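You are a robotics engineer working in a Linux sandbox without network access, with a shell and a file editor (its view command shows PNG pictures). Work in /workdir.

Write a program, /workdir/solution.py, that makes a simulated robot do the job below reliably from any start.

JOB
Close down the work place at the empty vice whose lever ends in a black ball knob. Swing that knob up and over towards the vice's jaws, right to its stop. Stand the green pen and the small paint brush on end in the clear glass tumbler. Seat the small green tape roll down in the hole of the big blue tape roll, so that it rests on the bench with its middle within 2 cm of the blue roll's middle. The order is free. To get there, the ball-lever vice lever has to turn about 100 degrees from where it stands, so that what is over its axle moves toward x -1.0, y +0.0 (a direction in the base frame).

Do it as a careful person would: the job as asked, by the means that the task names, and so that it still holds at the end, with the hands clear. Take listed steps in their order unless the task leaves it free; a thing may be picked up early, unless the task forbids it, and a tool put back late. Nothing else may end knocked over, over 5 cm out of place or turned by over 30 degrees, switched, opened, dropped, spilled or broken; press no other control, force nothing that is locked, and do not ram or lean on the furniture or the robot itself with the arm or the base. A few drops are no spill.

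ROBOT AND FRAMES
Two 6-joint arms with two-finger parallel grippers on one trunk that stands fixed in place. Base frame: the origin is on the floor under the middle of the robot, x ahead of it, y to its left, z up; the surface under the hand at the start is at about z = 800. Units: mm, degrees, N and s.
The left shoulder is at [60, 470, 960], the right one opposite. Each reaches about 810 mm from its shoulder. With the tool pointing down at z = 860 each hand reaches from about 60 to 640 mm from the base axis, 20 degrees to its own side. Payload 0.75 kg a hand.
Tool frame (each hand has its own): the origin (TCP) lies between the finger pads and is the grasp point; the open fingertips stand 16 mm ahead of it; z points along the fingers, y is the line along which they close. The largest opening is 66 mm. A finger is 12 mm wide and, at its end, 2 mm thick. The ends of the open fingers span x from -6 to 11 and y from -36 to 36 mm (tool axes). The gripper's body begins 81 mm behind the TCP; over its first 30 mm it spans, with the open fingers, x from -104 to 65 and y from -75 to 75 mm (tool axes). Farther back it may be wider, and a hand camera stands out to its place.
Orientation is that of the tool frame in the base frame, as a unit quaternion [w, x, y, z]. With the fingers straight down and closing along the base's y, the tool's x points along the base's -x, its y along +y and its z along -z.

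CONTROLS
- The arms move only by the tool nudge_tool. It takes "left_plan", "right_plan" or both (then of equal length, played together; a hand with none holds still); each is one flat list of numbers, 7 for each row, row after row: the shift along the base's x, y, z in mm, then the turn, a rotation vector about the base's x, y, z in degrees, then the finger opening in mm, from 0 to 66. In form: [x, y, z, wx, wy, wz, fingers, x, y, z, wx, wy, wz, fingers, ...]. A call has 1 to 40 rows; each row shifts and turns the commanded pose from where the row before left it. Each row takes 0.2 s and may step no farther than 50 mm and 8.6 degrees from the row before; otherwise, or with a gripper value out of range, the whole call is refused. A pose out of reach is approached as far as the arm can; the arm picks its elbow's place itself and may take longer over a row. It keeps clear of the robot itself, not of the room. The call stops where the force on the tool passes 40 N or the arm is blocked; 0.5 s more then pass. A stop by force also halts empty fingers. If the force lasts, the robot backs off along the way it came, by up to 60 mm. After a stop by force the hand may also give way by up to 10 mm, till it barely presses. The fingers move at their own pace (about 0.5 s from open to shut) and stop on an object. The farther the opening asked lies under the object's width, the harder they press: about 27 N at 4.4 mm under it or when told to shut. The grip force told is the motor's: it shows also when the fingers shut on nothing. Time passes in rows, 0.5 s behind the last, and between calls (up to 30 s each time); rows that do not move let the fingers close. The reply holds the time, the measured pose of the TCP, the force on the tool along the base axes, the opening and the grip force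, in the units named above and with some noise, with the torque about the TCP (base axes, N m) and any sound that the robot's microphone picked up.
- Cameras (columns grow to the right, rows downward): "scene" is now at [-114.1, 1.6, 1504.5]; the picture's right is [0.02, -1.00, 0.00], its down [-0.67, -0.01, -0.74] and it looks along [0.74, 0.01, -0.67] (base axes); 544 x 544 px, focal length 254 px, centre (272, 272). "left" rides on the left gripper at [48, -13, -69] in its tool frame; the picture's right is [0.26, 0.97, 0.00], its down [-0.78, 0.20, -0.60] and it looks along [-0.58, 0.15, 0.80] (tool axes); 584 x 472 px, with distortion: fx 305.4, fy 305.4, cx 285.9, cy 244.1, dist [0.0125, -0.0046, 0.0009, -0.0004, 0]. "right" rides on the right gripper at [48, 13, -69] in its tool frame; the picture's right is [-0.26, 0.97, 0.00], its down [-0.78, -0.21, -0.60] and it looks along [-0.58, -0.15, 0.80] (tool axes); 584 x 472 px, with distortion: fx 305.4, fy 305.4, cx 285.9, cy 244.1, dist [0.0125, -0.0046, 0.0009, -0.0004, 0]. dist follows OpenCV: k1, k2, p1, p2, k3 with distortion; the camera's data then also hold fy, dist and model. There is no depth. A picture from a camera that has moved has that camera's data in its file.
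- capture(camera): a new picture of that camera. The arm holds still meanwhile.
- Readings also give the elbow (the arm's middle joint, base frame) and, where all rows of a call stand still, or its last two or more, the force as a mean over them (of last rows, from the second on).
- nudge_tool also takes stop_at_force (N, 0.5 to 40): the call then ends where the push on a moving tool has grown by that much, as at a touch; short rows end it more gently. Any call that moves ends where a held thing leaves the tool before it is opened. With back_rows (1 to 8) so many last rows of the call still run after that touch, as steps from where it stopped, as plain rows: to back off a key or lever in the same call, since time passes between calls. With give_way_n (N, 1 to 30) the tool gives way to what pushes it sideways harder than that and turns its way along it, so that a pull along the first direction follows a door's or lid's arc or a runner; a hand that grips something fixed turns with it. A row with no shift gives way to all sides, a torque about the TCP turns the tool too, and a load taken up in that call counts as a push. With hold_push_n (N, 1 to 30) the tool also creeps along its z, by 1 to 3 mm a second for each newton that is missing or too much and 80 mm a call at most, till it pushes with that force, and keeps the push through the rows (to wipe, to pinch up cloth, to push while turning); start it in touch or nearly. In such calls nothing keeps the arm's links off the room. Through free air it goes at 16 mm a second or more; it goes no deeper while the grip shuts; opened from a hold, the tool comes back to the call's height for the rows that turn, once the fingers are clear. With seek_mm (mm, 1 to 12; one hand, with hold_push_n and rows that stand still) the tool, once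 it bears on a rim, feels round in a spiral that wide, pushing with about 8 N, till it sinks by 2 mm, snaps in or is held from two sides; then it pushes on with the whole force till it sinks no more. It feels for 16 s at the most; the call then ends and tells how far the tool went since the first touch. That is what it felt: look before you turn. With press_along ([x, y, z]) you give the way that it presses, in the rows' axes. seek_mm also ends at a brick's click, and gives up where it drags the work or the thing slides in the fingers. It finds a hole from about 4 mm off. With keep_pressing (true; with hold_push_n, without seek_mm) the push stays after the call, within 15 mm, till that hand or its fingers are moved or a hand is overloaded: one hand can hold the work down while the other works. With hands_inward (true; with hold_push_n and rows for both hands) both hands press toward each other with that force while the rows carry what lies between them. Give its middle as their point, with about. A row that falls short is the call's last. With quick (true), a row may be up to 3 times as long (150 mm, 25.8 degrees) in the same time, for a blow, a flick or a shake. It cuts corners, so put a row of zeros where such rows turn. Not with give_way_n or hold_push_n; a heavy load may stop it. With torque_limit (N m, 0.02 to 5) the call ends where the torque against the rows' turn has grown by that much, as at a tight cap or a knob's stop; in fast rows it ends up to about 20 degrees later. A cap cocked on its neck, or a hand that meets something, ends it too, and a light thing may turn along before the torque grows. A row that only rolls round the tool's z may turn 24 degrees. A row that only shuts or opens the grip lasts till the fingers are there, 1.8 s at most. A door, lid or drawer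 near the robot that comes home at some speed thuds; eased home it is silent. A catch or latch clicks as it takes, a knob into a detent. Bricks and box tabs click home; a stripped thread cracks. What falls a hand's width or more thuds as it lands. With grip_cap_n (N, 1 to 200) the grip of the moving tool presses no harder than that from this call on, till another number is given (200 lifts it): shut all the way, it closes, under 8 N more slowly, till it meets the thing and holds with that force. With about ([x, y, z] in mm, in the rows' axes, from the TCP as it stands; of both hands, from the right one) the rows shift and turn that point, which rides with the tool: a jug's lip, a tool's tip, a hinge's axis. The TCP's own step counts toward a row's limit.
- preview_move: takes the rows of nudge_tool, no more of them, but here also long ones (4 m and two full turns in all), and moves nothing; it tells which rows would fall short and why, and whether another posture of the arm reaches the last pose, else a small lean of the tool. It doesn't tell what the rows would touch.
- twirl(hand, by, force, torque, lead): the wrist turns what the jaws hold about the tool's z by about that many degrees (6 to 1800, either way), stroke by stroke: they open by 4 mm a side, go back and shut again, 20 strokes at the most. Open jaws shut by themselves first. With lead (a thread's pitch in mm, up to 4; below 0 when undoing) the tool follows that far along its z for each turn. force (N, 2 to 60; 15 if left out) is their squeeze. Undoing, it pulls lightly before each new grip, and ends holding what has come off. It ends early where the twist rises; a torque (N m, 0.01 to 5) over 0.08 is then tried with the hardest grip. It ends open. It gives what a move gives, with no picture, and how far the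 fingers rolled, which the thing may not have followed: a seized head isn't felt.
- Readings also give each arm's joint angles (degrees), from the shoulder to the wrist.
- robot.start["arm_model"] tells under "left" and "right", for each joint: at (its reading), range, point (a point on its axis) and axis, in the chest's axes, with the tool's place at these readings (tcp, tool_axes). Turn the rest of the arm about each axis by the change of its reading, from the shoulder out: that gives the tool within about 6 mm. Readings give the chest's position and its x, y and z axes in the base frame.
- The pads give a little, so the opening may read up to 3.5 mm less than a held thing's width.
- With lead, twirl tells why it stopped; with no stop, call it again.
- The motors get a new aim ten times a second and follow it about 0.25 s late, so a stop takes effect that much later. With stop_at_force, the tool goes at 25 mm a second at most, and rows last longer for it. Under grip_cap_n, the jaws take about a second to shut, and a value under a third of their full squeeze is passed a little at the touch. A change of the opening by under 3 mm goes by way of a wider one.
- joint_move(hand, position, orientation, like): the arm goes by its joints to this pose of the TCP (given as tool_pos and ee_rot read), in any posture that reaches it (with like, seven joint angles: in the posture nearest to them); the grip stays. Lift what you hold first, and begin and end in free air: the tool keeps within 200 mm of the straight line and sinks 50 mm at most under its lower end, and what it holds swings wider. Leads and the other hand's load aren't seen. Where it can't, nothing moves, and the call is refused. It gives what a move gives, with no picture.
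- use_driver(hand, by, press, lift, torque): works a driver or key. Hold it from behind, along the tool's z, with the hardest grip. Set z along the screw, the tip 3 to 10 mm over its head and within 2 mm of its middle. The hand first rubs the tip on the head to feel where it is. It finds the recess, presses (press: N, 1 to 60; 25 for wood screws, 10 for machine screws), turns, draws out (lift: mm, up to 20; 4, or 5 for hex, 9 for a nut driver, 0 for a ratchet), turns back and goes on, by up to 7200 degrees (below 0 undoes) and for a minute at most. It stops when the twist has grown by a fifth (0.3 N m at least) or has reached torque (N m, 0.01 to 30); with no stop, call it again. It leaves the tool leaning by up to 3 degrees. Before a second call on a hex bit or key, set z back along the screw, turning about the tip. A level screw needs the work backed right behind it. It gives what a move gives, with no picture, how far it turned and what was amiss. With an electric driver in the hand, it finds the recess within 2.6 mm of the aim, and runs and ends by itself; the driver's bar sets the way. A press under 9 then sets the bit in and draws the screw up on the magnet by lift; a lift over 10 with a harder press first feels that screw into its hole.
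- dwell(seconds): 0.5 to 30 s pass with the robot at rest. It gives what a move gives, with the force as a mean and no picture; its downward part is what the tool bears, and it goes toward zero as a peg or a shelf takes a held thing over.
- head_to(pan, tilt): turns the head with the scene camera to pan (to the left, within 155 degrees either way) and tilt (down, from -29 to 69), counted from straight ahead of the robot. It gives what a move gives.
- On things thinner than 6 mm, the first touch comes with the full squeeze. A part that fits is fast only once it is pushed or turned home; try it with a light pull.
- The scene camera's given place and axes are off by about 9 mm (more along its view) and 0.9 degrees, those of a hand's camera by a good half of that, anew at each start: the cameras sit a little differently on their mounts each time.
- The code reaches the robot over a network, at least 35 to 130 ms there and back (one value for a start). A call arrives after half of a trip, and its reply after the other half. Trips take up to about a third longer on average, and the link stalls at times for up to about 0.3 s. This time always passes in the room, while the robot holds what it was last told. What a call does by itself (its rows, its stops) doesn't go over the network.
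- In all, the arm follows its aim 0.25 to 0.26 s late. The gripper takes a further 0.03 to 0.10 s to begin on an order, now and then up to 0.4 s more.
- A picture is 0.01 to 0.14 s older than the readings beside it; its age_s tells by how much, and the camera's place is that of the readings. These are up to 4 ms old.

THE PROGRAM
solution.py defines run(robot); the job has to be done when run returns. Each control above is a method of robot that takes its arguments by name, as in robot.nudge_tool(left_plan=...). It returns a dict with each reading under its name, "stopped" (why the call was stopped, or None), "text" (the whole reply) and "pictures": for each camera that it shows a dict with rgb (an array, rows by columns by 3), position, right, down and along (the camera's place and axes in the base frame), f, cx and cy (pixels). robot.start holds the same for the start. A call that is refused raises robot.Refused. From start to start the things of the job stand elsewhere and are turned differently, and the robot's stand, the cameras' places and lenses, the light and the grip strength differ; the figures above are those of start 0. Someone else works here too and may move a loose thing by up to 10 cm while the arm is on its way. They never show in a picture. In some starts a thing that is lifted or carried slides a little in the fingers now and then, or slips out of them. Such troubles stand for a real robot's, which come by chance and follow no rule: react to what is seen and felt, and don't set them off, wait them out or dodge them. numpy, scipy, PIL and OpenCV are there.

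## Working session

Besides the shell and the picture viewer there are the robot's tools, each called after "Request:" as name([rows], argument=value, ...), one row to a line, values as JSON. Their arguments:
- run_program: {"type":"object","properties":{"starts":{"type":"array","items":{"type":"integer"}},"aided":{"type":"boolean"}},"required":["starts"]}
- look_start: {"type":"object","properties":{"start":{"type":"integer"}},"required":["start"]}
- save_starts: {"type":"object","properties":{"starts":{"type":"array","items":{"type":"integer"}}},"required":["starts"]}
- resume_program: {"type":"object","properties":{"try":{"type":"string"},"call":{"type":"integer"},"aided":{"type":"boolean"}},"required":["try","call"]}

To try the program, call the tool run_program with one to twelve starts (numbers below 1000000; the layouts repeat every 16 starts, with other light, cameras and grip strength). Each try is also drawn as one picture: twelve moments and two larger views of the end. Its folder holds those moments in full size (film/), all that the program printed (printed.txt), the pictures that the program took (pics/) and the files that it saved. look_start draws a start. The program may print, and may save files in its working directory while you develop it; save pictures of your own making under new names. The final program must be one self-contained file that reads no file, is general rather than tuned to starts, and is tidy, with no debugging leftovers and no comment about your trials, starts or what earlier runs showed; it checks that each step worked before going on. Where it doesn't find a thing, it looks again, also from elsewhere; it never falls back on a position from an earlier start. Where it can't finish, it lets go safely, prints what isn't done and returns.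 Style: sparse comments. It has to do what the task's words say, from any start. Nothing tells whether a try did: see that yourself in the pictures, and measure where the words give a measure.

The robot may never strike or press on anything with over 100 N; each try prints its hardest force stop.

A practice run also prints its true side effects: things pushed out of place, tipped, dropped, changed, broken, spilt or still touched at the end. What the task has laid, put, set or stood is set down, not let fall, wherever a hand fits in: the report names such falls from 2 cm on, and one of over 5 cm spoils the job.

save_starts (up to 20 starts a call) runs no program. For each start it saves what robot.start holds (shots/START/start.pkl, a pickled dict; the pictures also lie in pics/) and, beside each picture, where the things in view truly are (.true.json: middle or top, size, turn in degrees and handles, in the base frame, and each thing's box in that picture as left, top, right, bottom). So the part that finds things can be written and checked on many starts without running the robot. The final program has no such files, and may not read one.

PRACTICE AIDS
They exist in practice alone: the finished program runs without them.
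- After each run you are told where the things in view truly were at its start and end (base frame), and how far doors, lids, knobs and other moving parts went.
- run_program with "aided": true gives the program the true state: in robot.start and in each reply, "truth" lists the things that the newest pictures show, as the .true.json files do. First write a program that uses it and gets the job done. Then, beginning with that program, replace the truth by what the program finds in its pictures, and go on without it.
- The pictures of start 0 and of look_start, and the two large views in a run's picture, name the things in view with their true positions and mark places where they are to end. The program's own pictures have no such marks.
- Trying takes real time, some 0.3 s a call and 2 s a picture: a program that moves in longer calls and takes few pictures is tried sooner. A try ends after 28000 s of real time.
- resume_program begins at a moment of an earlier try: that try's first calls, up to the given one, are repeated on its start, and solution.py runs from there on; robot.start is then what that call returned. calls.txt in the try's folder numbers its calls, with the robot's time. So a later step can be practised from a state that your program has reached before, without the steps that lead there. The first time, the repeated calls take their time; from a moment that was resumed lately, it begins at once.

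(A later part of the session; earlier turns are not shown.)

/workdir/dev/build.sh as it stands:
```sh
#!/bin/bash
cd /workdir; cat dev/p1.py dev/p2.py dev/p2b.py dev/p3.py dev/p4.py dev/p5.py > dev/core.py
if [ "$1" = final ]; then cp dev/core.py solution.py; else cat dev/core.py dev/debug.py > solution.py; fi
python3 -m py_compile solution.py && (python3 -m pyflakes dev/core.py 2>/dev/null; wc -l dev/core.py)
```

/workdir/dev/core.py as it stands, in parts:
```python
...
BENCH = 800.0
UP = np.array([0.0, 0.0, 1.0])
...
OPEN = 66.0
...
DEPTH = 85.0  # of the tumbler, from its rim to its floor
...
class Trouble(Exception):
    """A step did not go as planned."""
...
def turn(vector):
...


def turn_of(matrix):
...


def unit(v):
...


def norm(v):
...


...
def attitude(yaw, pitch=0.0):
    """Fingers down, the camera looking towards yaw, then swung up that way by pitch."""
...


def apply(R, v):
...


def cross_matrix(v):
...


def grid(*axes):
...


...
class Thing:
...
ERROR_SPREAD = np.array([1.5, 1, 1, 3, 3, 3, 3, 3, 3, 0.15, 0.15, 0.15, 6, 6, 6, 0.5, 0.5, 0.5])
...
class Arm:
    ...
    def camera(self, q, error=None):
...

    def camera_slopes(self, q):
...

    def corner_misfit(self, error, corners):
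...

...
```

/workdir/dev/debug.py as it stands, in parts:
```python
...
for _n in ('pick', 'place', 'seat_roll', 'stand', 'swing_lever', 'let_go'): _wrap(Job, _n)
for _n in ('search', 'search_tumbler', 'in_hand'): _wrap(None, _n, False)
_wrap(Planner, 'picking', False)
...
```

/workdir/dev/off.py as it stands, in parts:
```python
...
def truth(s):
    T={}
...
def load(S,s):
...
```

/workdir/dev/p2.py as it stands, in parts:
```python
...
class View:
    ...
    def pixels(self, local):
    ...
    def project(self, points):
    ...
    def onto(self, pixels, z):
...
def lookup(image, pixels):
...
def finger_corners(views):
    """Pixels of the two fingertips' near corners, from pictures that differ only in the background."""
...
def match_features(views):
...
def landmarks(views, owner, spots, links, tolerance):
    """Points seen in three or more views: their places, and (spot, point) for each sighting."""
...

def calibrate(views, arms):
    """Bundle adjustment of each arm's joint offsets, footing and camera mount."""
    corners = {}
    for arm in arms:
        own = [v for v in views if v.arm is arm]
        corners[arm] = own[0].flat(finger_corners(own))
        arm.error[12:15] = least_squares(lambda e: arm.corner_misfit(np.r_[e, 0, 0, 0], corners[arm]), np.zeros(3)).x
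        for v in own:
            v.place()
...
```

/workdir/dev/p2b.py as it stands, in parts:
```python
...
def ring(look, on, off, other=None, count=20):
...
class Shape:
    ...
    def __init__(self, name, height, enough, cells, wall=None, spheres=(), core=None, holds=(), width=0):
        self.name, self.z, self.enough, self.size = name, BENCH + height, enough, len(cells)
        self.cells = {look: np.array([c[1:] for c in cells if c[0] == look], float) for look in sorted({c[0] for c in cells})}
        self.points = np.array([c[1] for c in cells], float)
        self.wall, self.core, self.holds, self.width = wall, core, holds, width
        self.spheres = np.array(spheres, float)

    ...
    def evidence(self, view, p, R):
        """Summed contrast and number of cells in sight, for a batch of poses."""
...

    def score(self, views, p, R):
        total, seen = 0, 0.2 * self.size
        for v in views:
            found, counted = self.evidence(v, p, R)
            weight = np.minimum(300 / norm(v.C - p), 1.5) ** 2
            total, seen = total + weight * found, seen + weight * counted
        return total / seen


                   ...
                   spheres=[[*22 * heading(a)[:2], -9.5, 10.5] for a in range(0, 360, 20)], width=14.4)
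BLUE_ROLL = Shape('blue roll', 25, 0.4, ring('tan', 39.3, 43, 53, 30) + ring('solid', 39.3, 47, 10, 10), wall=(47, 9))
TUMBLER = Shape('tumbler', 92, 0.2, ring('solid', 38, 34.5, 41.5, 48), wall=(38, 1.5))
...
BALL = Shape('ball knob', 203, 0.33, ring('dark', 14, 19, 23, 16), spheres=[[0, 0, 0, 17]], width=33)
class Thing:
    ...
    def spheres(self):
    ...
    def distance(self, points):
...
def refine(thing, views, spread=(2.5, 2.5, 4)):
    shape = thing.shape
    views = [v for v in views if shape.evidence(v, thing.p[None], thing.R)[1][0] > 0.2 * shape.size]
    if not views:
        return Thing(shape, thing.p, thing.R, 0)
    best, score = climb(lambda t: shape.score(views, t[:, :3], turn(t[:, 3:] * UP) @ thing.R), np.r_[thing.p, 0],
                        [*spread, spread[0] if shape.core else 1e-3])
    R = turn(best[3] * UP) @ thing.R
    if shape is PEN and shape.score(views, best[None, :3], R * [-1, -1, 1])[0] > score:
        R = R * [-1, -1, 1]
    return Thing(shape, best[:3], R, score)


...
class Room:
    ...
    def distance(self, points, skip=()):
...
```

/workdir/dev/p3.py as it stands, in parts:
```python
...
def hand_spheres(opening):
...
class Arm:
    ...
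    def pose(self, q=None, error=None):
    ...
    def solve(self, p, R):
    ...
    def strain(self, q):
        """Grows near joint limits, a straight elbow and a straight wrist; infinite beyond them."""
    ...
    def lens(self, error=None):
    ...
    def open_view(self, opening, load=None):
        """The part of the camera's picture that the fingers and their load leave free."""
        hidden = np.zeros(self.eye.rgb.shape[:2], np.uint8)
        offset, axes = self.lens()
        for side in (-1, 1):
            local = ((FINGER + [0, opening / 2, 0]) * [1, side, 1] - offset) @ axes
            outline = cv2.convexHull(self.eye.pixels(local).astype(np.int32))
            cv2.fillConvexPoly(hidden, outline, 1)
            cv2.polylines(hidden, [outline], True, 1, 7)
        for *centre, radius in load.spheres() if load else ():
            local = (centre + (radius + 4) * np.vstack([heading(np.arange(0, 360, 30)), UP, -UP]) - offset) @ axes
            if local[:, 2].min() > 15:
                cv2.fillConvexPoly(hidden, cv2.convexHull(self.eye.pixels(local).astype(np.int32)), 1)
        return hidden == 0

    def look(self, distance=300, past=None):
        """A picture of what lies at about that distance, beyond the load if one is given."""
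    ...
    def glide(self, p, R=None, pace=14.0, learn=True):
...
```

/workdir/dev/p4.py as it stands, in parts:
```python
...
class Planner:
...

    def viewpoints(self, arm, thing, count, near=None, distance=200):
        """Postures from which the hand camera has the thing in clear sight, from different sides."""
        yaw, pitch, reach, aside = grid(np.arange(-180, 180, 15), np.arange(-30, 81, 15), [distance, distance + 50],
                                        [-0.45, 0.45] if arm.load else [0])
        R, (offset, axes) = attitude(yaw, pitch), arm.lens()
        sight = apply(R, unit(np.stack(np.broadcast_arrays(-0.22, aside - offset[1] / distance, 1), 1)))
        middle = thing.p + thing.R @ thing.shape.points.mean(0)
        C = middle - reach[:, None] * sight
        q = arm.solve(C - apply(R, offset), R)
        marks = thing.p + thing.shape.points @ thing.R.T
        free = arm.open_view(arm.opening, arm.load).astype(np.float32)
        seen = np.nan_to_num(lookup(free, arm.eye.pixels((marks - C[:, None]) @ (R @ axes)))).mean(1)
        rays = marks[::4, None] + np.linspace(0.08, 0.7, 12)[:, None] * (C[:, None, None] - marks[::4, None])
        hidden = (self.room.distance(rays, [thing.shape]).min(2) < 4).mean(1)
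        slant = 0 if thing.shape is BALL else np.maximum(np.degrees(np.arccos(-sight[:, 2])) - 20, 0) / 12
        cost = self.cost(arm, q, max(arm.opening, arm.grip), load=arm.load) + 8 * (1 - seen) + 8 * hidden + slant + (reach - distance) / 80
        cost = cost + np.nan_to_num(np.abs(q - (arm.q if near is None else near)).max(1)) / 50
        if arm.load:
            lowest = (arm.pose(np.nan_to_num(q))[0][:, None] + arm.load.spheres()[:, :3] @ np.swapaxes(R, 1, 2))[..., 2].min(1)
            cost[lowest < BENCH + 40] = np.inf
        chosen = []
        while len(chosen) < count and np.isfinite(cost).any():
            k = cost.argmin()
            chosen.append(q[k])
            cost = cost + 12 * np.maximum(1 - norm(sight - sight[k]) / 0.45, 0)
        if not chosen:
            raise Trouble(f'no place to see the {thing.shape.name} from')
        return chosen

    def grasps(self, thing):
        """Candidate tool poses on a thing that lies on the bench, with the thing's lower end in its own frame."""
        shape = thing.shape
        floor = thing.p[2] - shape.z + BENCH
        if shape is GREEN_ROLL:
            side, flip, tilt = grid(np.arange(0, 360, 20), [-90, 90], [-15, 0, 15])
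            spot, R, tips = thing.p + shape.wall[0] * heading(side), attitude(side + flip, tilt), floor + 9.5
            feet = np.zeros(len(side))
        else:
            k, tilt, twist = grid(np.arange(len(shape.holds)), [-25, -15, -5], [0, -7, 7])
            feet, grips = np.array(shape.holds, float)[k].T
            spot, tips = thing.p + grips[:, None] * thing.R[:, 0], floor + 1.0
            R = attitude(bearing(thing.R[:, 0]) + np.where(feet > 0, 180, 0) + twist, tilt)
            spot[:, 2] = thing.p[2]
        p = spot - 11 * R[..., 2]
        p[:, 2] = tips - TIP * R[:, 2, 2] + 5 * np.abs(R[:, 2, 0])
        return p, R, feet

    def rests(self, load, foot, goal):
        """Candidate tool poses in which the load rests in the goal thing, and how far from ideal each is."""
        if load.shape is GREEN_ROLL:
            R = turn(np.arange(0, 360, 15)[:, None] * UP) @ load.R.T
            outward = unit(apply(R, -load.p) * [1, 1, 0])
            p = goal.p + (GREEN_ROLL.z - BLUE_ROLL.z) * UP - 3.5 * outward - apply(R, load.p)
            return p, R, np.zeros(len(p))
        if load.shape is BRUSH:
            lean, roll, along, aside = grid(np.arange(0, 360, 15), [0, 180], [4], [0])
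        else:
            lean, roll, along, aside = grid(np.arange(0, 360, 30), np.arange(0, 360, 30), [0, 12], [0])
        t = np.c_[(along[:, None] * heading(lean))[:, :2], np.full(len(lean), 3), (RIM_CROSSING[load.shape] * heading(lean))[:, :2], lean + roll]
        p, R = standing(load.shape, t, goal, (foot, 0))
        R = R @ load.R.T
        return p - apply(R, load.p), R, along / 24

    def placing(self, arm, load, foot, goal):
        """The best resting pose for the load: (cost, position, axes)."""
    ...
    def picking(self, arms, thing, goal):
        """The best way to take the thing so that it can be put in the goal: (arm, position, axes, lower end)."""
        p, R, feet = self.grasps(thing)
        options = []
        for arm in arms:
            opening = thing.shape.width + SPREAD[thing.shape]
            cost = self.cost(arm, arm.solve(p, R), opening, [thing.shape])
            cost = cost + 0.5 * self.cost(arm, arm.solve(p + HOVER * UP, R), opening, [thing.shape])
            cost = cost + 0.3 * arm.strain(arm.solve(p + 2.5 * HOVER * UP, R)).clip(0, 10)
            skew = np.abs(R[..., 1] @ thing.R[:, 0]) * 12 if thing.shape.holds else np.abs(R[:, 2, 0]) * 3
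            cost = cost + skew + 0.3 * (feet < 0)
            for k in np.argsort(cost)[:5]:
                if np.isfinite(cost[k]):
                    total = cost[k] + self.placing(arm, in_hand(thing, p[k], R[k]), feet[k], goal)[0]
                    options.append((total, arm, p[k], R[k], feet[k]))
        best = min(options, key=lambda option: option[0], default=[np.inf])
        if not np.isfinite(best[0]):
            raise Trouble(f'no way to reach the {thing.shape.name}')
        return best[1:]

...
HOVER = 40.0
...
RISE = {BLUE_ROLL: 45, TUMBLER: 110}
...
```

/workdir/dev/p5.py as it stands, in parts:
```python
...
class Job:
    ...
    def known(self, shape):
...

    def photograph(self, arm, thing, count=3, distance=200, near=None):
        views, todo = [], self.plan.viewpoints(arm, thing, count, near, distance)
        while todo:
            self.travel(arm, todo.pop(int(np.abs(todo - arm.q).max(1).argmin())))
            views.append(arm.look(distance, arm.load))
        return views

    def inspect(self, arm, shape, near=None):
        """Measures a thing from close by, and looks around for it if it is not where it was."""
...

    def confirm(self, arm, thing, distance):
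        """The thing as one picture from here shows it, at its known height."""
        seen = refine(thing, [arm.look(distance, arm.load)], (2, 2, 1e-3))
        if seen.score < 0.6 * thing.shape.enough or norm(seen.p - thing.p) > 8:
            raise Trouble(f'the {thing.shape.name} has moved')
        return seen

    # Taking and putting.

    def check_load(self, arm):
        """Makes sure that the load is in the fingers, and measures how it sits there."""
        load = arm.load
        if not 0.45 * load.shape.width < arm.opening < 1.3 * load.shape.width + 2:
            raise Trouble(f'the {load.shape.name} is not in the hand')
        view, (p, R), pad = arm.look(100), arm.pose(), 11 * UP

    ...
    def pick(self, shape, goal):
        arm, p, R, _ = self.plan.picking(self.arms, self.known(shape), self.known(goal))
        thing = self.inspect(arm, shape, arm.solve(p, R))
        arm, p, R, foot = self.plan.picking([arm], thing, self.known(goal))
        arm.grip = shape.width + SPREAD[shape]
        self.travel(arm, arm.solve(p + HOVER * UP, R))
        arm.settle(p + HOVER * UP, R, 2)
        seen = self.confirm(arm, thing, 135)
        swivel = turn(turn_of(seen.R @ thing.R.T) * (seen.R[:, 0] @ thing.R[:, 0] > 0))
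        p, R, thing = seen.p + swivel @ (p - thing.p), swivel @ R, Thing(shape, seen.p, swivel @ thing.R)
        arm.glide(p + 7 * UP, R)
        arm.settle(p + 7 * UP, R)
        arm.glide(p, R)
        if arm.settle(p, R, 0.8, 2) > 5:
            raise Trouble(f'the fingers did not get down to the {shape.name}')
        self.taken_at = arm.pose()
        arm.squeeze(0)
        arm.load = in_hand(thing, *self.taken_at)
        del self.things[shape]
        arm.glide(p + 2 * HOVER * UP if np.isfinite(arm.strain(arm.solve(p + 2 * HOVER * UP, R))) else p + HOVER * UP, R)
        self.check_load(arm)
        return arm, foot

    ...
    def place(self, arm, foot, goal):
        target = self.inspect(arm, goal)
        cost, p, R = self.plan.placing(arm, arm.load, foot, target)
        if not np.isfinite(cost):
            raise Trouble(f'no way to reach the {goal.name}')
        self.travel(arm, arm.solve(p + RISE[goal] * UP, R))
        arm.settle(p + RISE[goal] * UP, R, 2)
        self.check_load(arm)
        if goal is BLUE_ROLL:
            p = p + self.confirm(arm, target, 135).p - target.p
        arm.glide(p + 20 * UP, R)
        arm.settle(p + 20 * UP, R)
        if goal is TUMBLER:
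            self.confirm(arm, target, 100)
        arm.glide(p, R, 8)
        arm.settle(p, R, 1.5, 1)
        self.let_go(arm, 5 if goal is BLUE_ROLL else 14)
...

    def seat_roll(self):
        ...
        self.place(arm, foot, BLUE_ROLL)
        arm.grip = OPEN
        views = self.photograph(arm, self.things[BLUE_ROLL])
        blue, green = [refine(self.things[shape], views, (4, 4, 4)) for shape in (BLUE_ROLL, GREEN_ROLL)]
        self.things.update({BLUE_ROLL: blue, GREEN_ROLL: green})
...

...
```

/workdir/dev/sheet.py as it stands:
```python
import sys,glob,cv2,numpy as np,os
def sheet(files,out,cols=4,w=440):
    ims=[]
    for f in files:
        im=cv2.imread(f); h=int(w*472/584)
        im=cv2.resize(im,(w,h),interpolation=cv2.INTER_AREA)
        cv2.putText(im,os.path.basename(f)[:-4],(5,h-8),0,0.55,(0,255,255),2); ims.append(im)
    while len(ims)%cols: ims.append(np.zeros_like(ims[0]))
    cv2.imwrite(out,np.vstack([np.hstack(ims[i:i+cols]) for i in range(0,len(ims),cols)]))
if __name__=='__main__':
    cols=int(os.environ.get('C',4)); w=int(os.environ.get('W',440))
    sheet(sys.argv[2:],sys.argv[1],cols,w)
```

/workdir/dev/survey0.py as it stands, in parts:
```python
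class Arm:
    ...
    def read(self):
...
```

View /workdir/dev/a.png

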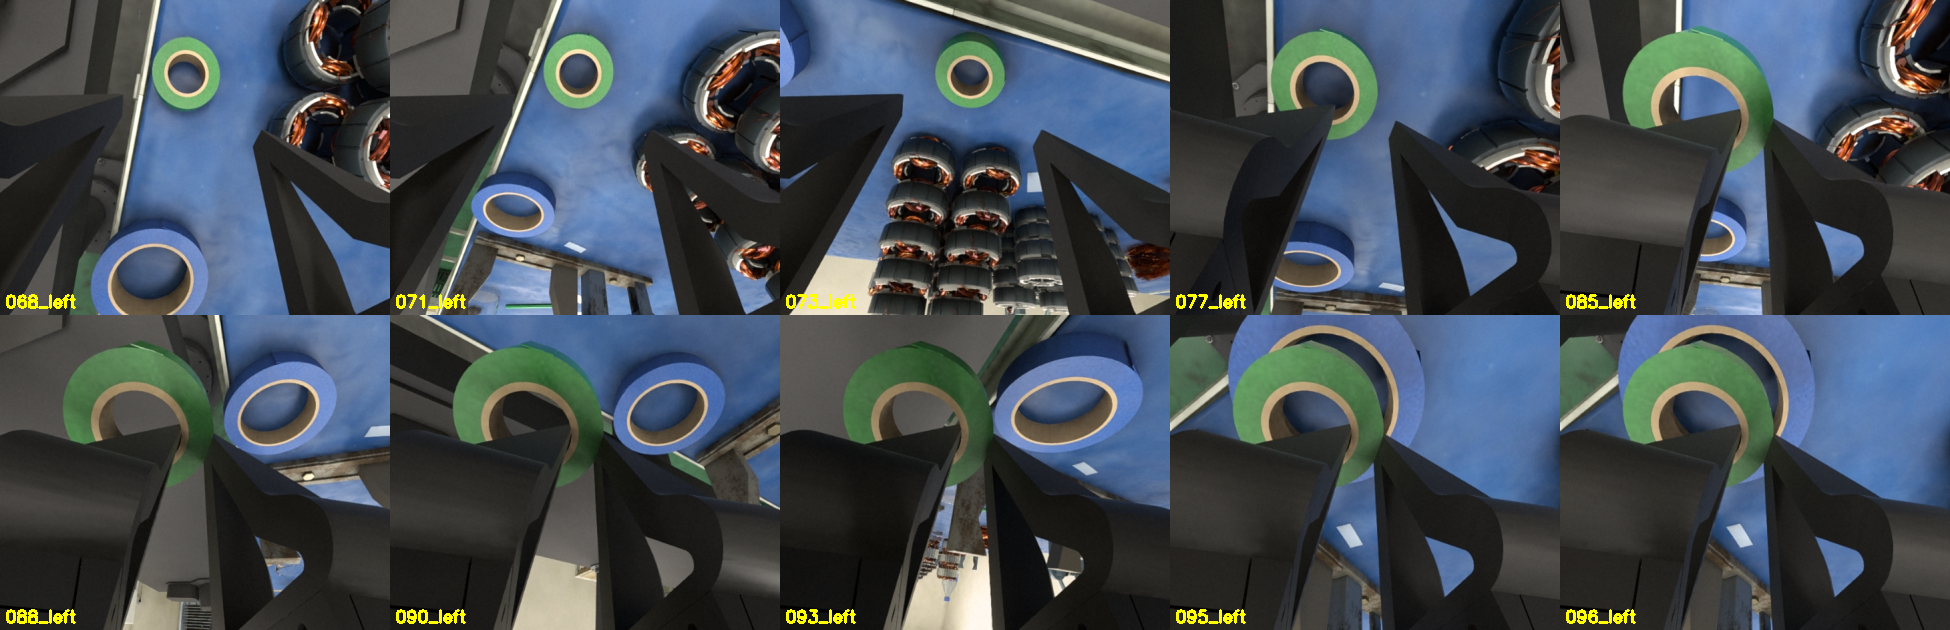

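```bash
cd /workdir; python3 - <<'E'
s=open('dev/p2b.py').read()
s=s.replace("ring('tan', 39.3, 43, 53, 30)","ring('tan', 39.3, 43, 47, 36)")
s=s.replace("self.points = np.array([c[1] for c in cells], float)","self.points = np.array([c[2] for c in cells], float)")
s=s.replace('''    def score(self, views, p, R):
        total, seen = 0, 0.2 * self.size''','''    def in_sight(self, view, p, R):
        return self.evidence(view, p[None], R)[1][0] / self.size

    def score(self, views, p, R):
        total, seen = 0, 0.2 * self.size''')
s=s.replace("if shape.evidence(v, thing.p[None], thing.R)[1][0] > 0.2 * shape.size]","if shape.in_sight(v, thing.p, thing.R) > 0.2]")
open('dev/p2b.py','w').write(s)
s=open('dev/p3.py').read()
s=s.replace("(radius + 4) * np.vstack","(radius + 2) * np.vstack")
open('dev/p3.py','w').write(s)

s=open('dev/p4.py').read()
old=s[s.index("    def viewpoints("):s.index("    def grasps(")]
new='''    def viewpoints(self, arm, thing, count, near=None, distance=180):
        """Postures like near from which the hand camera has the thing in clear sight, from different sides."""
        near = arm.q if near is None else near
        usual, (offset, axes) = arm.pose(near)[1], arm.lens()
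        choices = np.concatenate([attitude(*grid(np.arange(-180, 180, 20), np.arange(-30, 81, 15))), [usual]])
        k, ahead, aside, reach = grid(np.arange(len(choices)), [-0.15, -0.35], np.linspace(-0.6, 0.6, 5), [distance, distance + 50])
        R = choices[k]
        sight = apply(R, unit(np.c_[ahead, aside - offset[1] / distance, np.ones(len(k))]))
        C = thing.p + thing.R @ thing.shape.points.mean(0) - reach[:, None] * sight
        q = arm.solve(C - apply(R, offset), R)
        marks = thing.p + thing.shape.points @ thing.R.T
        free = arm.open_view(arm.grip, arm.load) if not arm.load else arm.open_view(arm.opening, arm.load)
        seen = np.nan_to_num(lookup(free.astype(np.float32), arm.eye.pixels((marks - C[:, None]) @ (R @ axes)))).mean(1)
        slant = 0 if thing.shape is BALL else np.maximum(np.degrees(np.arccos(-sight[:, 2])) - 25, 0) / 10
        cost = 8 * (1 - seen) + slant + (reach - distance) / 80 + norm(turn_of(R @ usual.T)) / 25 + np.abs(q - near).max(1) / 60
        cost = np.where(np.isfinite(arm.strain(q)), cost, np.inf)
        best = np.argsort(cost)[:600]
        q, C, R, sight, cost = q[best], C[best], R[best], sight[best], cost[best]
        rays = marks[::4, None] + np.linspace(0.08, 0.7, 12)[:, None] * (C[:, None, None] - marks[::4, None])
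        cost += 8 * (self.room.distance(rays, [thing.shape]).min(2) < 4).mean(1)
        cost += self.cost(arm, q, max(arm.opening, arm.grip), load=arm.load)
        lowest = hand_spheres(OPEN) if not arm.load else np.vstack([hand_spheres(OPEN), arm.load.spheres()])
        cost[(C[:, 2:] + R[:, 2] @ (lowest[:, :3] - offset).T).min(1) < BENCH + 35] = np.inf
        chosen = []
        while len(chosen) < count and np.isfinite(cost).any():
            k = cost.argmin()
            chosen.append(q[k])
            cost = cost + 12 * np.maximum(1 - norm(sight - sight[k]) / 0.4, 0)
        if not chosen:
            raise Trouble(f'no place to see the {thing.shape.name} from')
        return chosen

'''
s=s.replace(old,new)
s=s.replace("[-25, -15, -5], [0, -7, 7])","[-33, -24, -15, -5], [0, -7, 7])")
s=s.replace("return p - apply(R, load.p), R, along / 24","return p - apply(R, load.p), R, along / 24 + np.maximum(R[:, 2, 2] + 0.7, 0) * 3")
s=s.replace("for k in np.argsort(cost)[:5]:","for k in np.argsort(cost)[:8]:")
s=s.replace("        free = arm.open_view(arm.grip, arm.load) if not arm.load else arm.open_view(arm.opening, arm.load)\n","        free = arm.open_view(arm.opening if arm.load else arm.grip, arm.load)\n")
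open('dev/p4.py','w').write(s)

s=open('dev/p5.py').read()
s=s.replace("count=3, distance=200, near=None","count=3, distance=180, near=None")
old=s[s.index("    def confirm("):s.index("    # Taking and putting.")]
new='''    def confirm(self, arm, thing, distance):
        """The thing as one picture from here shows it, at its known height; unchanged if too little of it shows."""
        view = arm.look(distance, arm.load)
        if thing.shape.in_sight(view, thing.p, thing.R) < 0.25:
            return thing
        seen = refine(thing, [view], (2, 2, 1e-3))
        if seen.score < 0.5 * thing.shape.enough or norm(seen.p - thing.p) > 8:
            raise Trouble(f'the {thing.shape.name} has moved')
        return seen

'''
s=s.replace(old,new)
s=s.replace('''        arm.glide(p + 2 * HOVER * UP if np.isfinite(arm.strain(arm.solve(p + 2 * HOVER * UP, R))) else p + HOVER * UP, R)
        self.check_load(arm)
''','''        arm.glide(p + HOVER * UP, R)
        self.check_load(arm)
''')
s=s.replace('''        target = self.inspect(arm, goal)
        cost, p, R''','''        _, p, R = self.plan.placing(arm, arm.load, foot, self.known(goal))
        near = arm.solve(p + RISE[goal] * UP, R)
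        target = self.inspect(arm, goal, near if np.isfinite(near).all() else None)
        cost, p, R''')
s=s.replace("        thing = self.inspect(arm, shape, arm.solve(p, R))\n","        arm.grip = OPEN\n        thing = self.inspect(arm, shape, arm.solve(p, R))\n")
open('dev/p5.py','w').write(s)
s=open('dev/debug.py').read()
s=s.replace("('search', 'search_tumbler', 'in_hand')","('search', 'search_tumbler')")
open('dev/debug.py','w').write(s)
E
dev/build.sh
```

```text
1183 dev/core.py
```

Request:
run_program(starts=[3], aided=true)

```text
start 3: the program ran to its end; ended at 219 s after 130 calls; force stops 0; side effects: none; picture: runs/008_start3/film.png
truly, at the start (base frame, mm): ball-lever vice lever middle [620.0, 113.0, 924.0], turned to 100.0 degrees (shut 0.0, open 100.0); green pen middle [419.0, -120.0, 804.0], turned 29.0 degrees; tumbler middle [294.0, -99.0, 846.0], turned 12.0 degrees; paint brush middle [271.0, -269.0, 806.0], turned 73.0 degrees; insulating tape middle [254.0, 438.0, 809.0], turned -168.0 degrees; ball-lever vice jaw middle [433.0, 113.0, 879.0], slid to -12.0 (shut -14.0, open 2.0); masking tape middle [261.0, 236.0, 812.0], turned 180.0 degrees; insulation slip middle [394.0, 165.0, 800.0], turned 170.0 degrees; wound stator middle [478.0, 408.0, 898.0], turned -179.0 degrees; wound stator middle [522.0, 409.0, 935.0], turned 91.0 degrees; wound stator middle [434.0, 409.0, 861.0], turned 179.0 degrees; wound stator middle [566.0, 408.0, 972.0], turned -90.0 degrees; wound stator middle [390.0, 408.0, 824.0], turned -89.0 degrees; wound stator middle [522.0, 409.0, 861.0], turned 178.0 degrees; wound stator middle [566.0, 407.0, 898.0], turned 90.0 degrees; wound stator middle [478.0, 407.0, 824.0],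 turned 179.0 degrees
truly, at the end (base frame, mm): ball-lever vice lever middle [620.0, 113.0, 924.0], turned to 100.0 degrees (shut 0.0, open 100.0); green pen middle [419.0, -120.0, 804.0], turned 29.0 degrees; tumbler middle [294.0, -99.0, 846.0], turned 12.0 degrees; paint brush middle [313.0, -98.0, 876.0], turned -174.0 degrees; insulating tape middle [259.0, 235.0, 809.0], turned -155.0 degrees; slotted stator middle [391.0, -610.0, 908.0], turned -117.0 degrees; wound stator middle [471.0, 500.0, 898.0], turned -88.0 degrees; wound stator middle [514.0, 500.0, 935.0], turned 179.0 degrees; wound stator middle [427.0, 499.0, 861.0], turned -91.0 degrees; wound stator middle [478.0, 408.0, 898.0], turned -179.0 degrees; wound stator middle [434.0, 409.0, 861.0], turned 179.0 degrees; wound stator middle [522.0, 409.0, 935.0], turned 91.0 degrees; wound stator middle [558.0, 500.0, 972.0], turned -92.0 degrees; wound stator middle [383.0, 500.0, 824.0], turned -90.0 degrees; wound stator middle [390.0, 408.0, 824.0], turned -89.0 degrees; wound stator middle [566.0, 408.0, 972.0], turned -90.0 degrees
truly, parts that move: ball-lever vice lever turns from 0 (shut) to 100 (open) degrees: 100 at the start, 100 to 100 on the way, 100 at the end; ball-lever vice jaw slides from -14 (shut) to 2 (open) mm: -12 at the start, -12 to -12 on the way, -12 at the end
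no way to reach the pen
```

```bash
cd /workdir; awk '$1>=60' runs/008_start3/dbg.txt | grep -v "  move" | cut -c1-130; C=5 W=390 python3 dev/sheet.py dev/a.png $(ls runs/008_start3/pics/*.png | tail -15)
```

```text
 60 search  -> <green roll [247.7 441.2 816.2] ax[100   0   0] s0.97>
 60 inspect  -> <green roll [247.7 441.2 816.2] ax[100   0   0] s0.97>
 60 picking  -> (left [266.  456.5 822.7] # 0.00)
 62 confirm  -> <green roll [247.6 441.3 816.2] ax[100   0   0] s0.89>
 66   TRUE insulating tape [254.0, 438.0, 810.0] 0 -170.0 [800.0, 819.0] None
 66   squeeze (0,) o 13.5 gf 33.0 shift [-0.2 -0.4  0. ]
 67   TRUE insulating tape [253.0, 437.0, 849.0] 0 -170.0 [840.0, 859.0] None
 68 check_load  -> <green roll [  1.1 -23.7   7.2] ax[-64  77   1] s0.76>
 68 pick (green roll blue roll) -> (left 0.00)
 69   TRUE insulating tape [184.0, 189.0, 946.0] 0 -179.0 [936.0, 956.0] None
 71   TRUE insulating tape [121.0, 232.0, 921.0] 15 161.0 [902.0, 941.0] None
 73   TRUE insulating tape [345.0, 190.0, 942.0] 14 -78.0 [923.0, 962.0] None
 74 search  -> <blue roll [257.5 239.6 821.6] ax[100   0   0] s0.72>
 74 inspect  -> <blue roll [257.5 239.6 821.6] ax[100   0   0] s0.72>
 75   TRUE insulating tape [257.0, 233.0, 853.0] 0 -155.0 [844.0, 863.0] None
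 76 check_load  -> <green roll [  0.3 -23.8   6.6] ax[-64  77   0] s0.75>
 77 confirm  -> <blue roll [257.5 239.6 821.6] ax[100   0   0] s0.72>
 78   TRUE insulating tape [258.0, 234.0, 828.0] 0 -155.0 [818.0, 837.0] None
 79   TRUE insulating tape [257.0, 234.0, 828.0] 0 -154.0 [818.0, 837.0] None
 80   TRUE insulating tape [258.0, 232.0, 829.0] 0 -155.0 [820.0, 839.0] None
 81   TRUE insulating tape [258.0, 233.0, 828.0] 0 -155.0 [819.0, 838.0] None
 82   TRUE insulating tape [258.0, 234.0, 810.0] 0 -155.0 [800.0, 819.0] None
 83   TRUE insulating tape [259.0, 235.0, 809.0] 0 -155.0 [800.0, 819.0] None
 83   TRUE masking tape [264.0, 240.0, 812.0] 0 -179.0 [800.0, 825.0] None
 83   squeeze (19.4,) o 19.4 gf 0.0 shift [ 0.1 -0.2  0. ]
 83 let_go (left 5) -> None
 84 place (left 0.00 blue roll) -> None
 90 seat_roll () -> None
 90 picking  -> (right [ 257.5 -322.7  815.5] # 102.00)
 97 search  -> <brush [ 265.8 -293.6  805.3] ax[28 96  0] s0.89>
 97 inspect  -> <brush [ 265.8 -293.6  805.3] ax[28 96  0] s0.89>
 97 picking  -> (right [ 256.5 -325.3  815.5] # 102.00)
 99 confirm  -> <brush [ 265.6 -293.4  805.3] ax[29 96  0] s0.83>
105   TRUE paint brush [270.0, -268.0, 806.0] 4 71.0 [799.0, 814.0] None
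105   squeeze (0,) o 20.7 gf 33.0 shift [-1.   0.4  0. ]
106   TRUE paint brush [272.0, -271.0, 846.0] 3 71.0 [839.0, 853.0] None
107 check_load  -> <brush [21.4  0.6 26.5] ax[81  0 58] s0.80>
107 pick (brush tumbler) -> (right 102.00)
108   TRUE paint brush [260.0, -11.0, 922.0] 49 177.0 [860.0, 984.0] None
110   TRUE paint brush [302.0, -8.0, 931.0] 34 157.0 [882.0, 980.0] None
112   TRUE paint brush [225.0, -31.0, 911.0] 64 -165.0 [839.0, 983.0] None
113 search  -> <tumbler [296.3 -94.2 890.8] ax[100   0   0] s0.83>
113 inspect  -> <tumbler [296.3 -94.2 890.8] ax[100   0   0] s0.83>
114   TRUE paint brush [314.0, -99.0, 991.0] 78 171.0 [914.0, 1068.0] None
115 check_load  -> <brush [21.7  0.6 26.6] ax[81  0 58] s0.74>
116   TRUE paint brush [314.0, -97.0, 902.0] 78 171.0 [825.0, 979.0] None
117 confirm  -> <tumbler [296.3 -94.2 890.8] ax[100   0   0] s0.83>
118   TRUE paint brush [315.0, -96.0, 888.0] 77 171.0 [811.0, 964.0] None
119   TRUE paint brush [316.0, -96.0, 888.0] 77 171.0 [811.0, 964.0] None
120   TRUE paint brush [313.0, -98.0, 876.0] 55 -174.0 [810.0, 943.0] None
120   squeeze (36,) o 35.6 gf 0.1 shift [-1.9 -0.6 -5.1]
120 let_go (right 14) -> None
121 place (right 102.00 tumbler) -> None
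127 search_tumbler  -> <brush [329.3 -91.7 897.4] ax[-61  -6 -79] s0.83>
127 stand (brush) -> None
127 picking RAISED Trouble('no way to reach the pen')
127 pick RAISED Trouble('no way to reach the pen')
127 stand RAISED Trouble('no way to reach the pen')
130 errors [-0.1  0.6  0.  -2.5  2.1 -0.4  0.2  0.7 -1.6  0.1 -0.1  0.  -7.4  0.4 -4.9 -0.1  0.5 -0.3] [ 0.3  0.7 -0.4  1.1 -1.6  
```

View /workdir/dev/a.png

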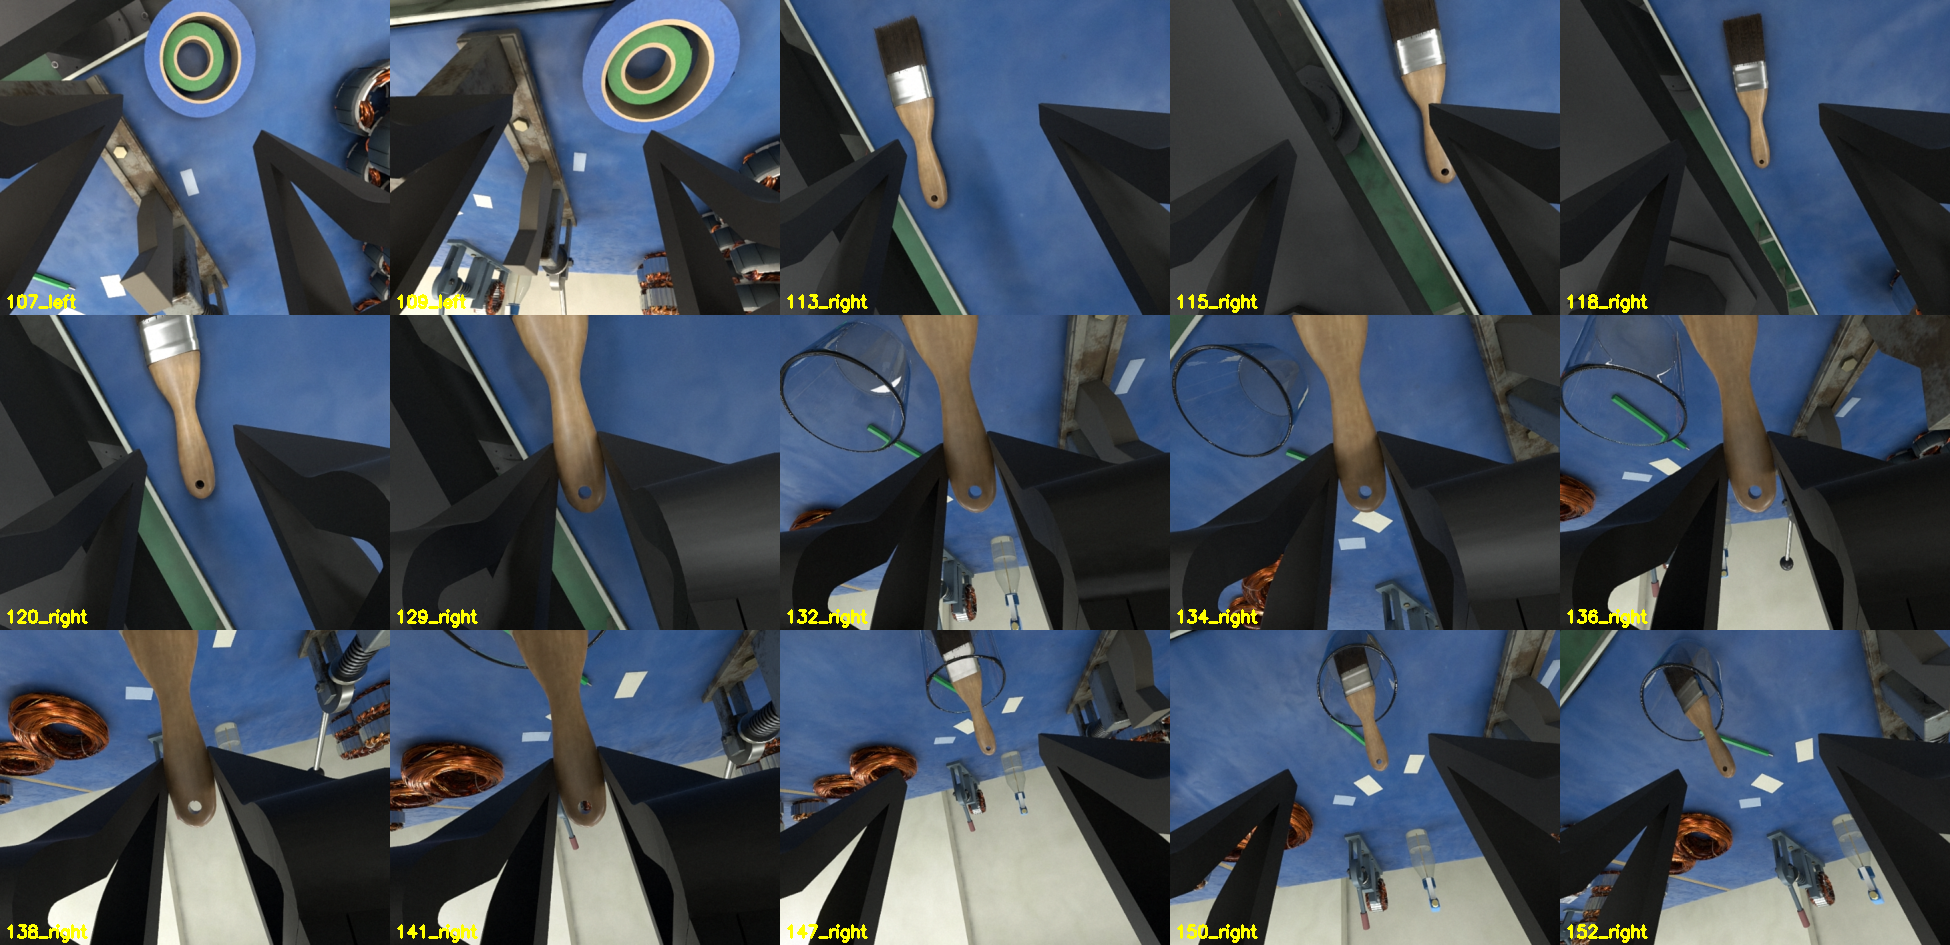

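```bash
cd /workdir
python3 - <<'E'
s=open('dev/p2.py').read()
old=s[s.index("def calibrate("):]
new='''def paper_slips(views):
    """Pale scraps lying flat on the mat, as anchors: (place, [(view, spot), ...])."""
    found = []
    for index, v in enumerate(views):
        light = v.rgb.mean(2)
        mat = v.looks['mat'] > 0.5
        pale = light > 1.22 * cv2.medianBlur(np.where(mat, light, np.median(light[mat])).astype(np.uint8), 41)
        labels, _ = ndimage.label(pale)
        for k, box in enumerate(ndimage.find_objects(labels), 1):
            box = tuple(slice(max(side.start - 6, 0), side.stop + 6) for side in box)
            blob = labels[box] == k
            near = ndimage.binary_dilation(blob, iterations=2)
            edge = ndimage.binary_dilation(near, iterations=3) & ~ndimage.binary_dilation(near)
            whole = not (near[[0, -1]].any() or near[:, [0, -1]].any())
            if blob.sum() < 25 or not whole or not (mat[box] & v.free[box])[edge].mean() > 0.97:
                continue
            ground = np.median(light[box][edge])
            share = np.clip((light[box][near] - ground) / (np.percentile(light[box][blob], 70) - ground) * 2 - 0.5, 0, 1)
            points = v.onto(np.argwhere(near)[:, ::-1] + [box[1].start, box[0].start], BENCH)
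            area = share * ((points - v.C) @ v.R[:, 2]) ** 3 / (v.f ** 2 * (v.C[2] - BENCH))
            if 300 < area.sum() < 2500:
                found.append((index, area @ points / area.sum()))
    anchors = []
    while found:
        group = [f for f in found if norm(f[1] - found[0][1]) < 14]
        found = [f for f in found if not norm(f[1] - found[0][1]) < 14]
        if len(group) > 2:
            anchors.append((np.mean([p for _, p in group], 0) + 0.5 * UP, [(i, views[i].flat(views[i].project(p))[0]) for i, p in group]))
    return anchors


def calibrate(views, arms, features, tolerances, anchors=(), sure=(1e3, 1e3, 0.5), trust=3.0, slack=(0.4, 0.1)):
    """Bundle adjustment of each arm's joint offsets, footing and camera mount. Anchors are landmarks of known height."""
    corners = {}
    for arm in arms:
        own = [v for v in views if v.arm is arm]
        corners[arm] = own[0].flat(finger_corners([v for v in own if v.opening > OPEN - 1]))
        if not arm.error.any():
            arm.error[12:15] = least_squares(lambda e: arm.corner_misfit(np.r_[e, 0, 0, 0], corners[arm]), np.zeros(3)).x
            for v in own:
                v.place()
    owner, spots, links = features
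    count, size = len(views), len(ERROR_SPREAD)
    spread = np.r_[np.tile(ERROR_SPREAD, len(arms)), np.concatenate([np.repeat(slack if v.arm else (12, 1), 3) for v in views])]
    state = np.r_[np.concatenate([arm.error for arm in arms]), np.concatenate([np.zeros(6) if v.arm else np.r_[v.C - v.told[0], turn_of(v.R @ v.told[1].T)] for v in views])]
    own_part = size * len(arms)

    def settle():
        """Poses the views from the state; returns how their poses change with it."""
        chain = np.c_[np.zeros((6 * count, own_part)), np.eye(6 * count)]
        for k, arm in enumerate(arms):
            arm.error = state[size * k:size * (k + 1)].copy()
            index = [i for i, v in enumerate(views) if v.arm is arm]
            for i, slope in zip(index, arm.camera_slopes(np.array([views[i].q for i in index]))):
                chain[6 * i:6 * i + 6, size * k:size * (k + 1)] = slope
        for v, extra in zip(views, state[own_part:].reshape(-1, 6)):
            C, R = v.arm.camera(v.q) if v.arm else v.told
            v.C, v.R = C + extra[:3], turn(extra[3:]) @ R
        return sparse.csr_matrix(chain)

    for tolerance in tolerances:
        points, sightings = landmarks(views, owner, spots, links, tolerance)
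        cam, spot, which = owner[sightings[:, 0]], spots[sightings[:, 0]], sightings[:, 1]
        firm = np.full(points.shape, 1e-4)
        for place, seen in anchors:
            cam, spot = np.r_[cam, [i for i, _ in seen]], np.vstack([spot, [s for _, s in seen]])
            which = np.r_[which, [len(points)] * len(seen)]
            points, firm = np.vstack([points, place]), np.vstack([firm, np.array(sure if len(seen[0]) == 2 and type(seen) is tuple else (1e3, 1e3, 0.5)) ** -2.0])
        given = points
        columns = np.c_[6 * cam[:, None] + np.arange(6), 6 * count + 3 * which[:, None] + np.arange(3)]
        for _ in range(6):
            chain = settle()
            C, R = np.array([v.C for v in views])[cam], np.array([v.R for v in views])[cam]
            arm_of = points[which] - C
            local = apply(np.swapaxes(R, 1, 2), arm_of)
            flat = local[:, :2] / local[:, 2:]
            miss = flat - spot
            weight = np.where(firm[which, 2] > 1, trust, 1) * 500 / np.sqrt(1 + (norm(miss) * 4 / tolerance) ** 2)
            D = np.concatenate([np.tile(np.eye(2), (len(flat), 1, 1)), -flat[:, :, None]], 2)
            by_point = D @ np.swapaxes(R, 1, 2) * (weight / local[:, 2])[:, None, None]
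            J = np.concatenate([-by_point, np.radians(by_point @ cross_matrix(arm_of)), by_point], 2)
            A = sparse.csr_matrix((J.ravel(), (np.repeat(np.arange(2 * len(J)), 9), np.repeat(columns, 2, 0).ravel())))
            A = A @ sparse.block_diag([chain, sparse.identity(points.size)])
            H, pull = np.diag(spread ** -2.0), state / spread ** 2
            for k, arm in enumerate(arms):
                part = slice(size * k + 12, size * (k + 1))
                misfit = arm.corner_misfit(state[part], corners[arm])
                slope = np.array([arm.corner_misfit(state[part] + 0.01 * e, corners[arm]) - misfit for e in np.eye(6)]) / 0.01
                H[part, part] += slope @ slope.T
                pull[part] += slope @ misfit
            hold = (firm / (1 + firm * (points - given) ** 2 / 9)).ravel()
            H = A.T @ A + sparse.block_diag([H, sparse.diags(hold)])
            step = spsolve(H.tocsc(), A.T @ (miss * weight[:, None]).ravel() + np.r_[pull, hold * (points - given).ravel()])
            state = state - step[:len(state)]
            points = points - step[len(state):].reshape(-1, 3)
    settle()
    for v in views:
        if v.arm:
            v.free = v.arm.open_view(v.opening)
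    return dict(H=H, state=state, points=points, given=given, n=len(anchors), miss=miss * 300, cam=cam, which=which, anchor=firm[which, 2] > 1)
'''
s=s.replace(old,new)
open('dev/p2.py','w').write(s)
E
dev/build.sh; cat > dev/t5.py <<'E'
from off import *
import core as S
NAMES={'insulating tape':S.GREEN_ROLL,'masking tape':S.BLUE_ROLL,'tumbler':S.TUMBLER,'green pen':S.PEN,'paint brush':S.BRUSH}
def thing_anchor(views,th):
    seen=[]
    for i,v in enumerate(views):
        if v.arm and th.shape.in_sight(v,th.p,th.R)>0.95:
            t=S.refine(th,[v],(1.5,1.5,1e-3))
            if t.score>th.shape.enough*0.8: seen.append((i,v.flat(v.project(t.p))[0]))
    return seen
def prepare(s):
    views,arms=load(S,s); F=S.match_features(views)
    r=S.calibrate(views,arms,F,(0.08,0.05,0.025,0.012,0.008))
    det=pickle.load(open(f'dev/det{s}.pkl','rb'))
    th={n:S.refine(S.Thing(sh,*det[sh.name]),views) for n,sh in NAMES.items()}
    return views,arms,F,th,r
if __name__=='__main__':
  for s in map(int,sys.argv[1:]):
    views,arms,F,th,r=prepare(s); T=truth(s); e0=[a.error.copy() for a in arms]
    slips=S.paper_slips(views); seen={n:thing_anchor(views,t) for n,t in th.items()}
    pickle.dump((F,slips,seen,{n:(t.p,t.R) for n,t in th.items()}),open(f'dev/anc{s}.pkl','wb'))
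    A=slips+[(np.r_[t.p[:2],t.shape.z],seen[n]) for n,t in th.items() if len(seen[n])>1]
    r=S.calibrate(views,arms,F,(0.012,0.008),A); e1=[a.error.copy() for a in arms]
    m=S.norm(r['miss']); n=r['n']
    print(s,'slips',len(slips),sum(len(a[1]) for a in slips),'things',[len(v) for v in seen.values()],'res sift %.2f anchor %.2f'%(np.median(m[~r['anchor']]),np.median(m[r['anchor']])),'dz',(r['points']-r['given'])[-n:,2].round(1),'extra',r['state'][42:].reshape(-1,6).std(0))
    for k in (0,1): print('   ',e0[k].round(1),'\n ->',e1[k].round(1))
E
export OMP_NUM_THREADS=1 OPENBLAS_NUM_THREADS=1; python3 dev/t5.py 3 1 2 4 5 6 > /tmp/a.txt 2>&1 & python3 dev/t5.py 8 7 9 10 11 12 > /tmp/b.txt 2>&1; wait; head -5 /tmp/a.txt; head -5 /tmp/b.txt; grep -h slips /tmp/a.txt /tmp/b.txt | cut -c1-170
```

```text
1221 dev/core.py
3 slips 4 20 things [3, 0, 1, 6, 4] res sift 0.32 anchor 0.09 dz [-0.3  0.2 -0.3 -0.3 -0.2  0.9  0.2] extra [0.16 0.1  0.14 0.04 0.05 0.04]
    [-0.   0.7 -0.2 -2.5  2.3 -0.5  0.1  0.9 -0.2 -0.  -0.1  0.  -7.2  0.3 -4.7 -0.1  0.4 -0.4] 
 -> [-0.1  0.7 -0.3 -2.5  2.3 -0.4  0.1  0.2  1.   0.1 -0.1  0.  -7.   0.2 -5.  -0.2  0.5 -0.4]
    [ 0.3  0.4 -0.6  1.1 -1.4  5.  -0.9 -0.7  0.5  0.   0.   0.  -5.2  0.3  0.4 -0.3  0.6  0.2] 
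 -> [ 0.3  0.3 -0.7  1.1 -1.1  5.  -1.  -0.  -0.3  0.  -0.1  0.  -4.9  0.2  0.4 -0.3  0.5  0.2]
8 slips 4 22 things [3, 4, 2, 6, 3] res sift 0.32 anchor 0.12 dz [-0.3 -0.3  0.5 -0.4 -0.  -0.2  0.1  0.7 -0. ] extra [0.17 0.15 0.11 0.04 0.04 0.04]
    [ 1.3  0.5  0.1 -2.8 -2.3 -1.2 -0.8 -0.9  0.4  0.   0.  -0.  -2.4 -0.7 -3.2  0.1 -0.2 -0.5] 
 -> [ 1.4  0.1  0.1 -2.8 -2.1 -1.2 -0.6 -0.6 -0.1 -0.1 -0.1 -0.  -1.7 -0.7 -3.8  0.1 -0.3 -0.5]
    [-0.3  0.6  0.1 -1.2  1.  -0.8  0.5  0.6 -0.3 -0.  -0.  -0.  -2.3 -2.8 -2.3 -0.2  0.4  0.2] 
 -> [-0.2  0.5 -0.1 -1.1  1.3 -0.8  0.6  0.3  1.8 -0.1 -0.2 -0.  -1.8 -2.7 -2.6 -0.2  0.3  0.2]
3 slips 4 20 things [3, 0, 1, 6, 4] res sift 0.32 anchor 0.09 dz [-0.3  0.2 -0.3 -0.3 -0.2  0.9  0.2] extra [0.16 0.1  0.14 0.04 0.05 0.04]
1 slips 4 26 things [6, 2, 3, 8, 3] res sift 0.30 anchor 0.10 dz [-0.2  0.   0.3 -0.2 -0.5  0.1 -0.2  0.7  0.1] extra [0.21 0.24 0.2  0.04 0.06 0.04]
2 slips 5 27 things [5, 4, 2, 7, 4] res sift 0.26 anchor 0.12 dz [-0.  -0.3  0.1 -0.1 -0.1  0.2 -0.1 -0.1  1.6 -0.2] extra [0.19 0.23 0.22 0.03 0.04 0.04]
4 slips 4 23 things [4, 5, 2, 7, 5] res sift 0.27 anchor 0.10 dz [ 0.1 -0.   0.8  0.  -0.1 -0.3 -0.9  0.7 -0.1] extra [0.15 0.2  0.19 0.05 0.06 0.05]
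5 slips 4 24 things [2, 3, 1, 5, 4] res sift 0.30 anchor 0.08 dz [-0.2 -0.3 -0.  -0.2  0.  -0.3  1.6  0.1] extra [0.15 0.21 0.18 0.03 0.04 0.04]
6 slips 4 21 things [4, 5, 0, 7, 5] res sift 0.27 anchor 0.13 dz [-0.3  0.2 -0.2 -0.2  0.3 -0.2  1.1 -0.2] extra [0.15 0.19 0.17 0.05 0.05 0.04]
8 slips 4 22 things [3, 4, 2, 6, 3] res sift 0.32 anchor 0.12 dz [-0.3 -0.3  0.5 -0.4 -0.  -0.2  0.1  0.7 -0. ] extra [0.17 0.15 0.11 0.04 0.04 0.04]
7 slips 3 16 things [3, 4, 2, 4, 1] res sift 0.29 anchor 0.07 dz [-0.3  0.2 -0.3 -0.1  0.2 -0.   0.2] extra [0.14 0.14 0.14 0.03 0.05 0.03]
9 slips 4 20 things [4, 4, 3, 5, 5] res sift 0.24 anchor 0.12 dz [ 0.8  0.2 -0.  -0.3  0.  -0.2 -0.6  0.8 -0.4] extra [0.26 0.31 0.15 0.04 0.05 0.05]
10 slips 5 26 things [3, 5, 3, 7, 3] res sift 0.25 anchor 0.10 dz [ 0.1  0.1  0.4 -0.4 -0.1 -0.1 -0.4  0.2  0.6 -0.3] extra [0.14 0.19 0.18 0.03 0.04 0.03]
11 slips 5 24 things [6, 3, 3, 3, 2] res sift 0.26 anchor 0.08 dz [-0.1 -0.2  0.4  0.  -0.1  0.1 -0.3  0.4  0.1 -0.3] extra [0.2  0.22 0.24 0.04 0.06 0.04]
12 slips 4 20 things [7, 5, 2, 7, 6] res sift 0.28 anchor 0.11 dz [ 0.1 -0.1  0.5  0.   0.  -0.5 -0.1  1.2 -0.6] extra [0.17 0.29 0.2  0.04 0.05 0.05]
```

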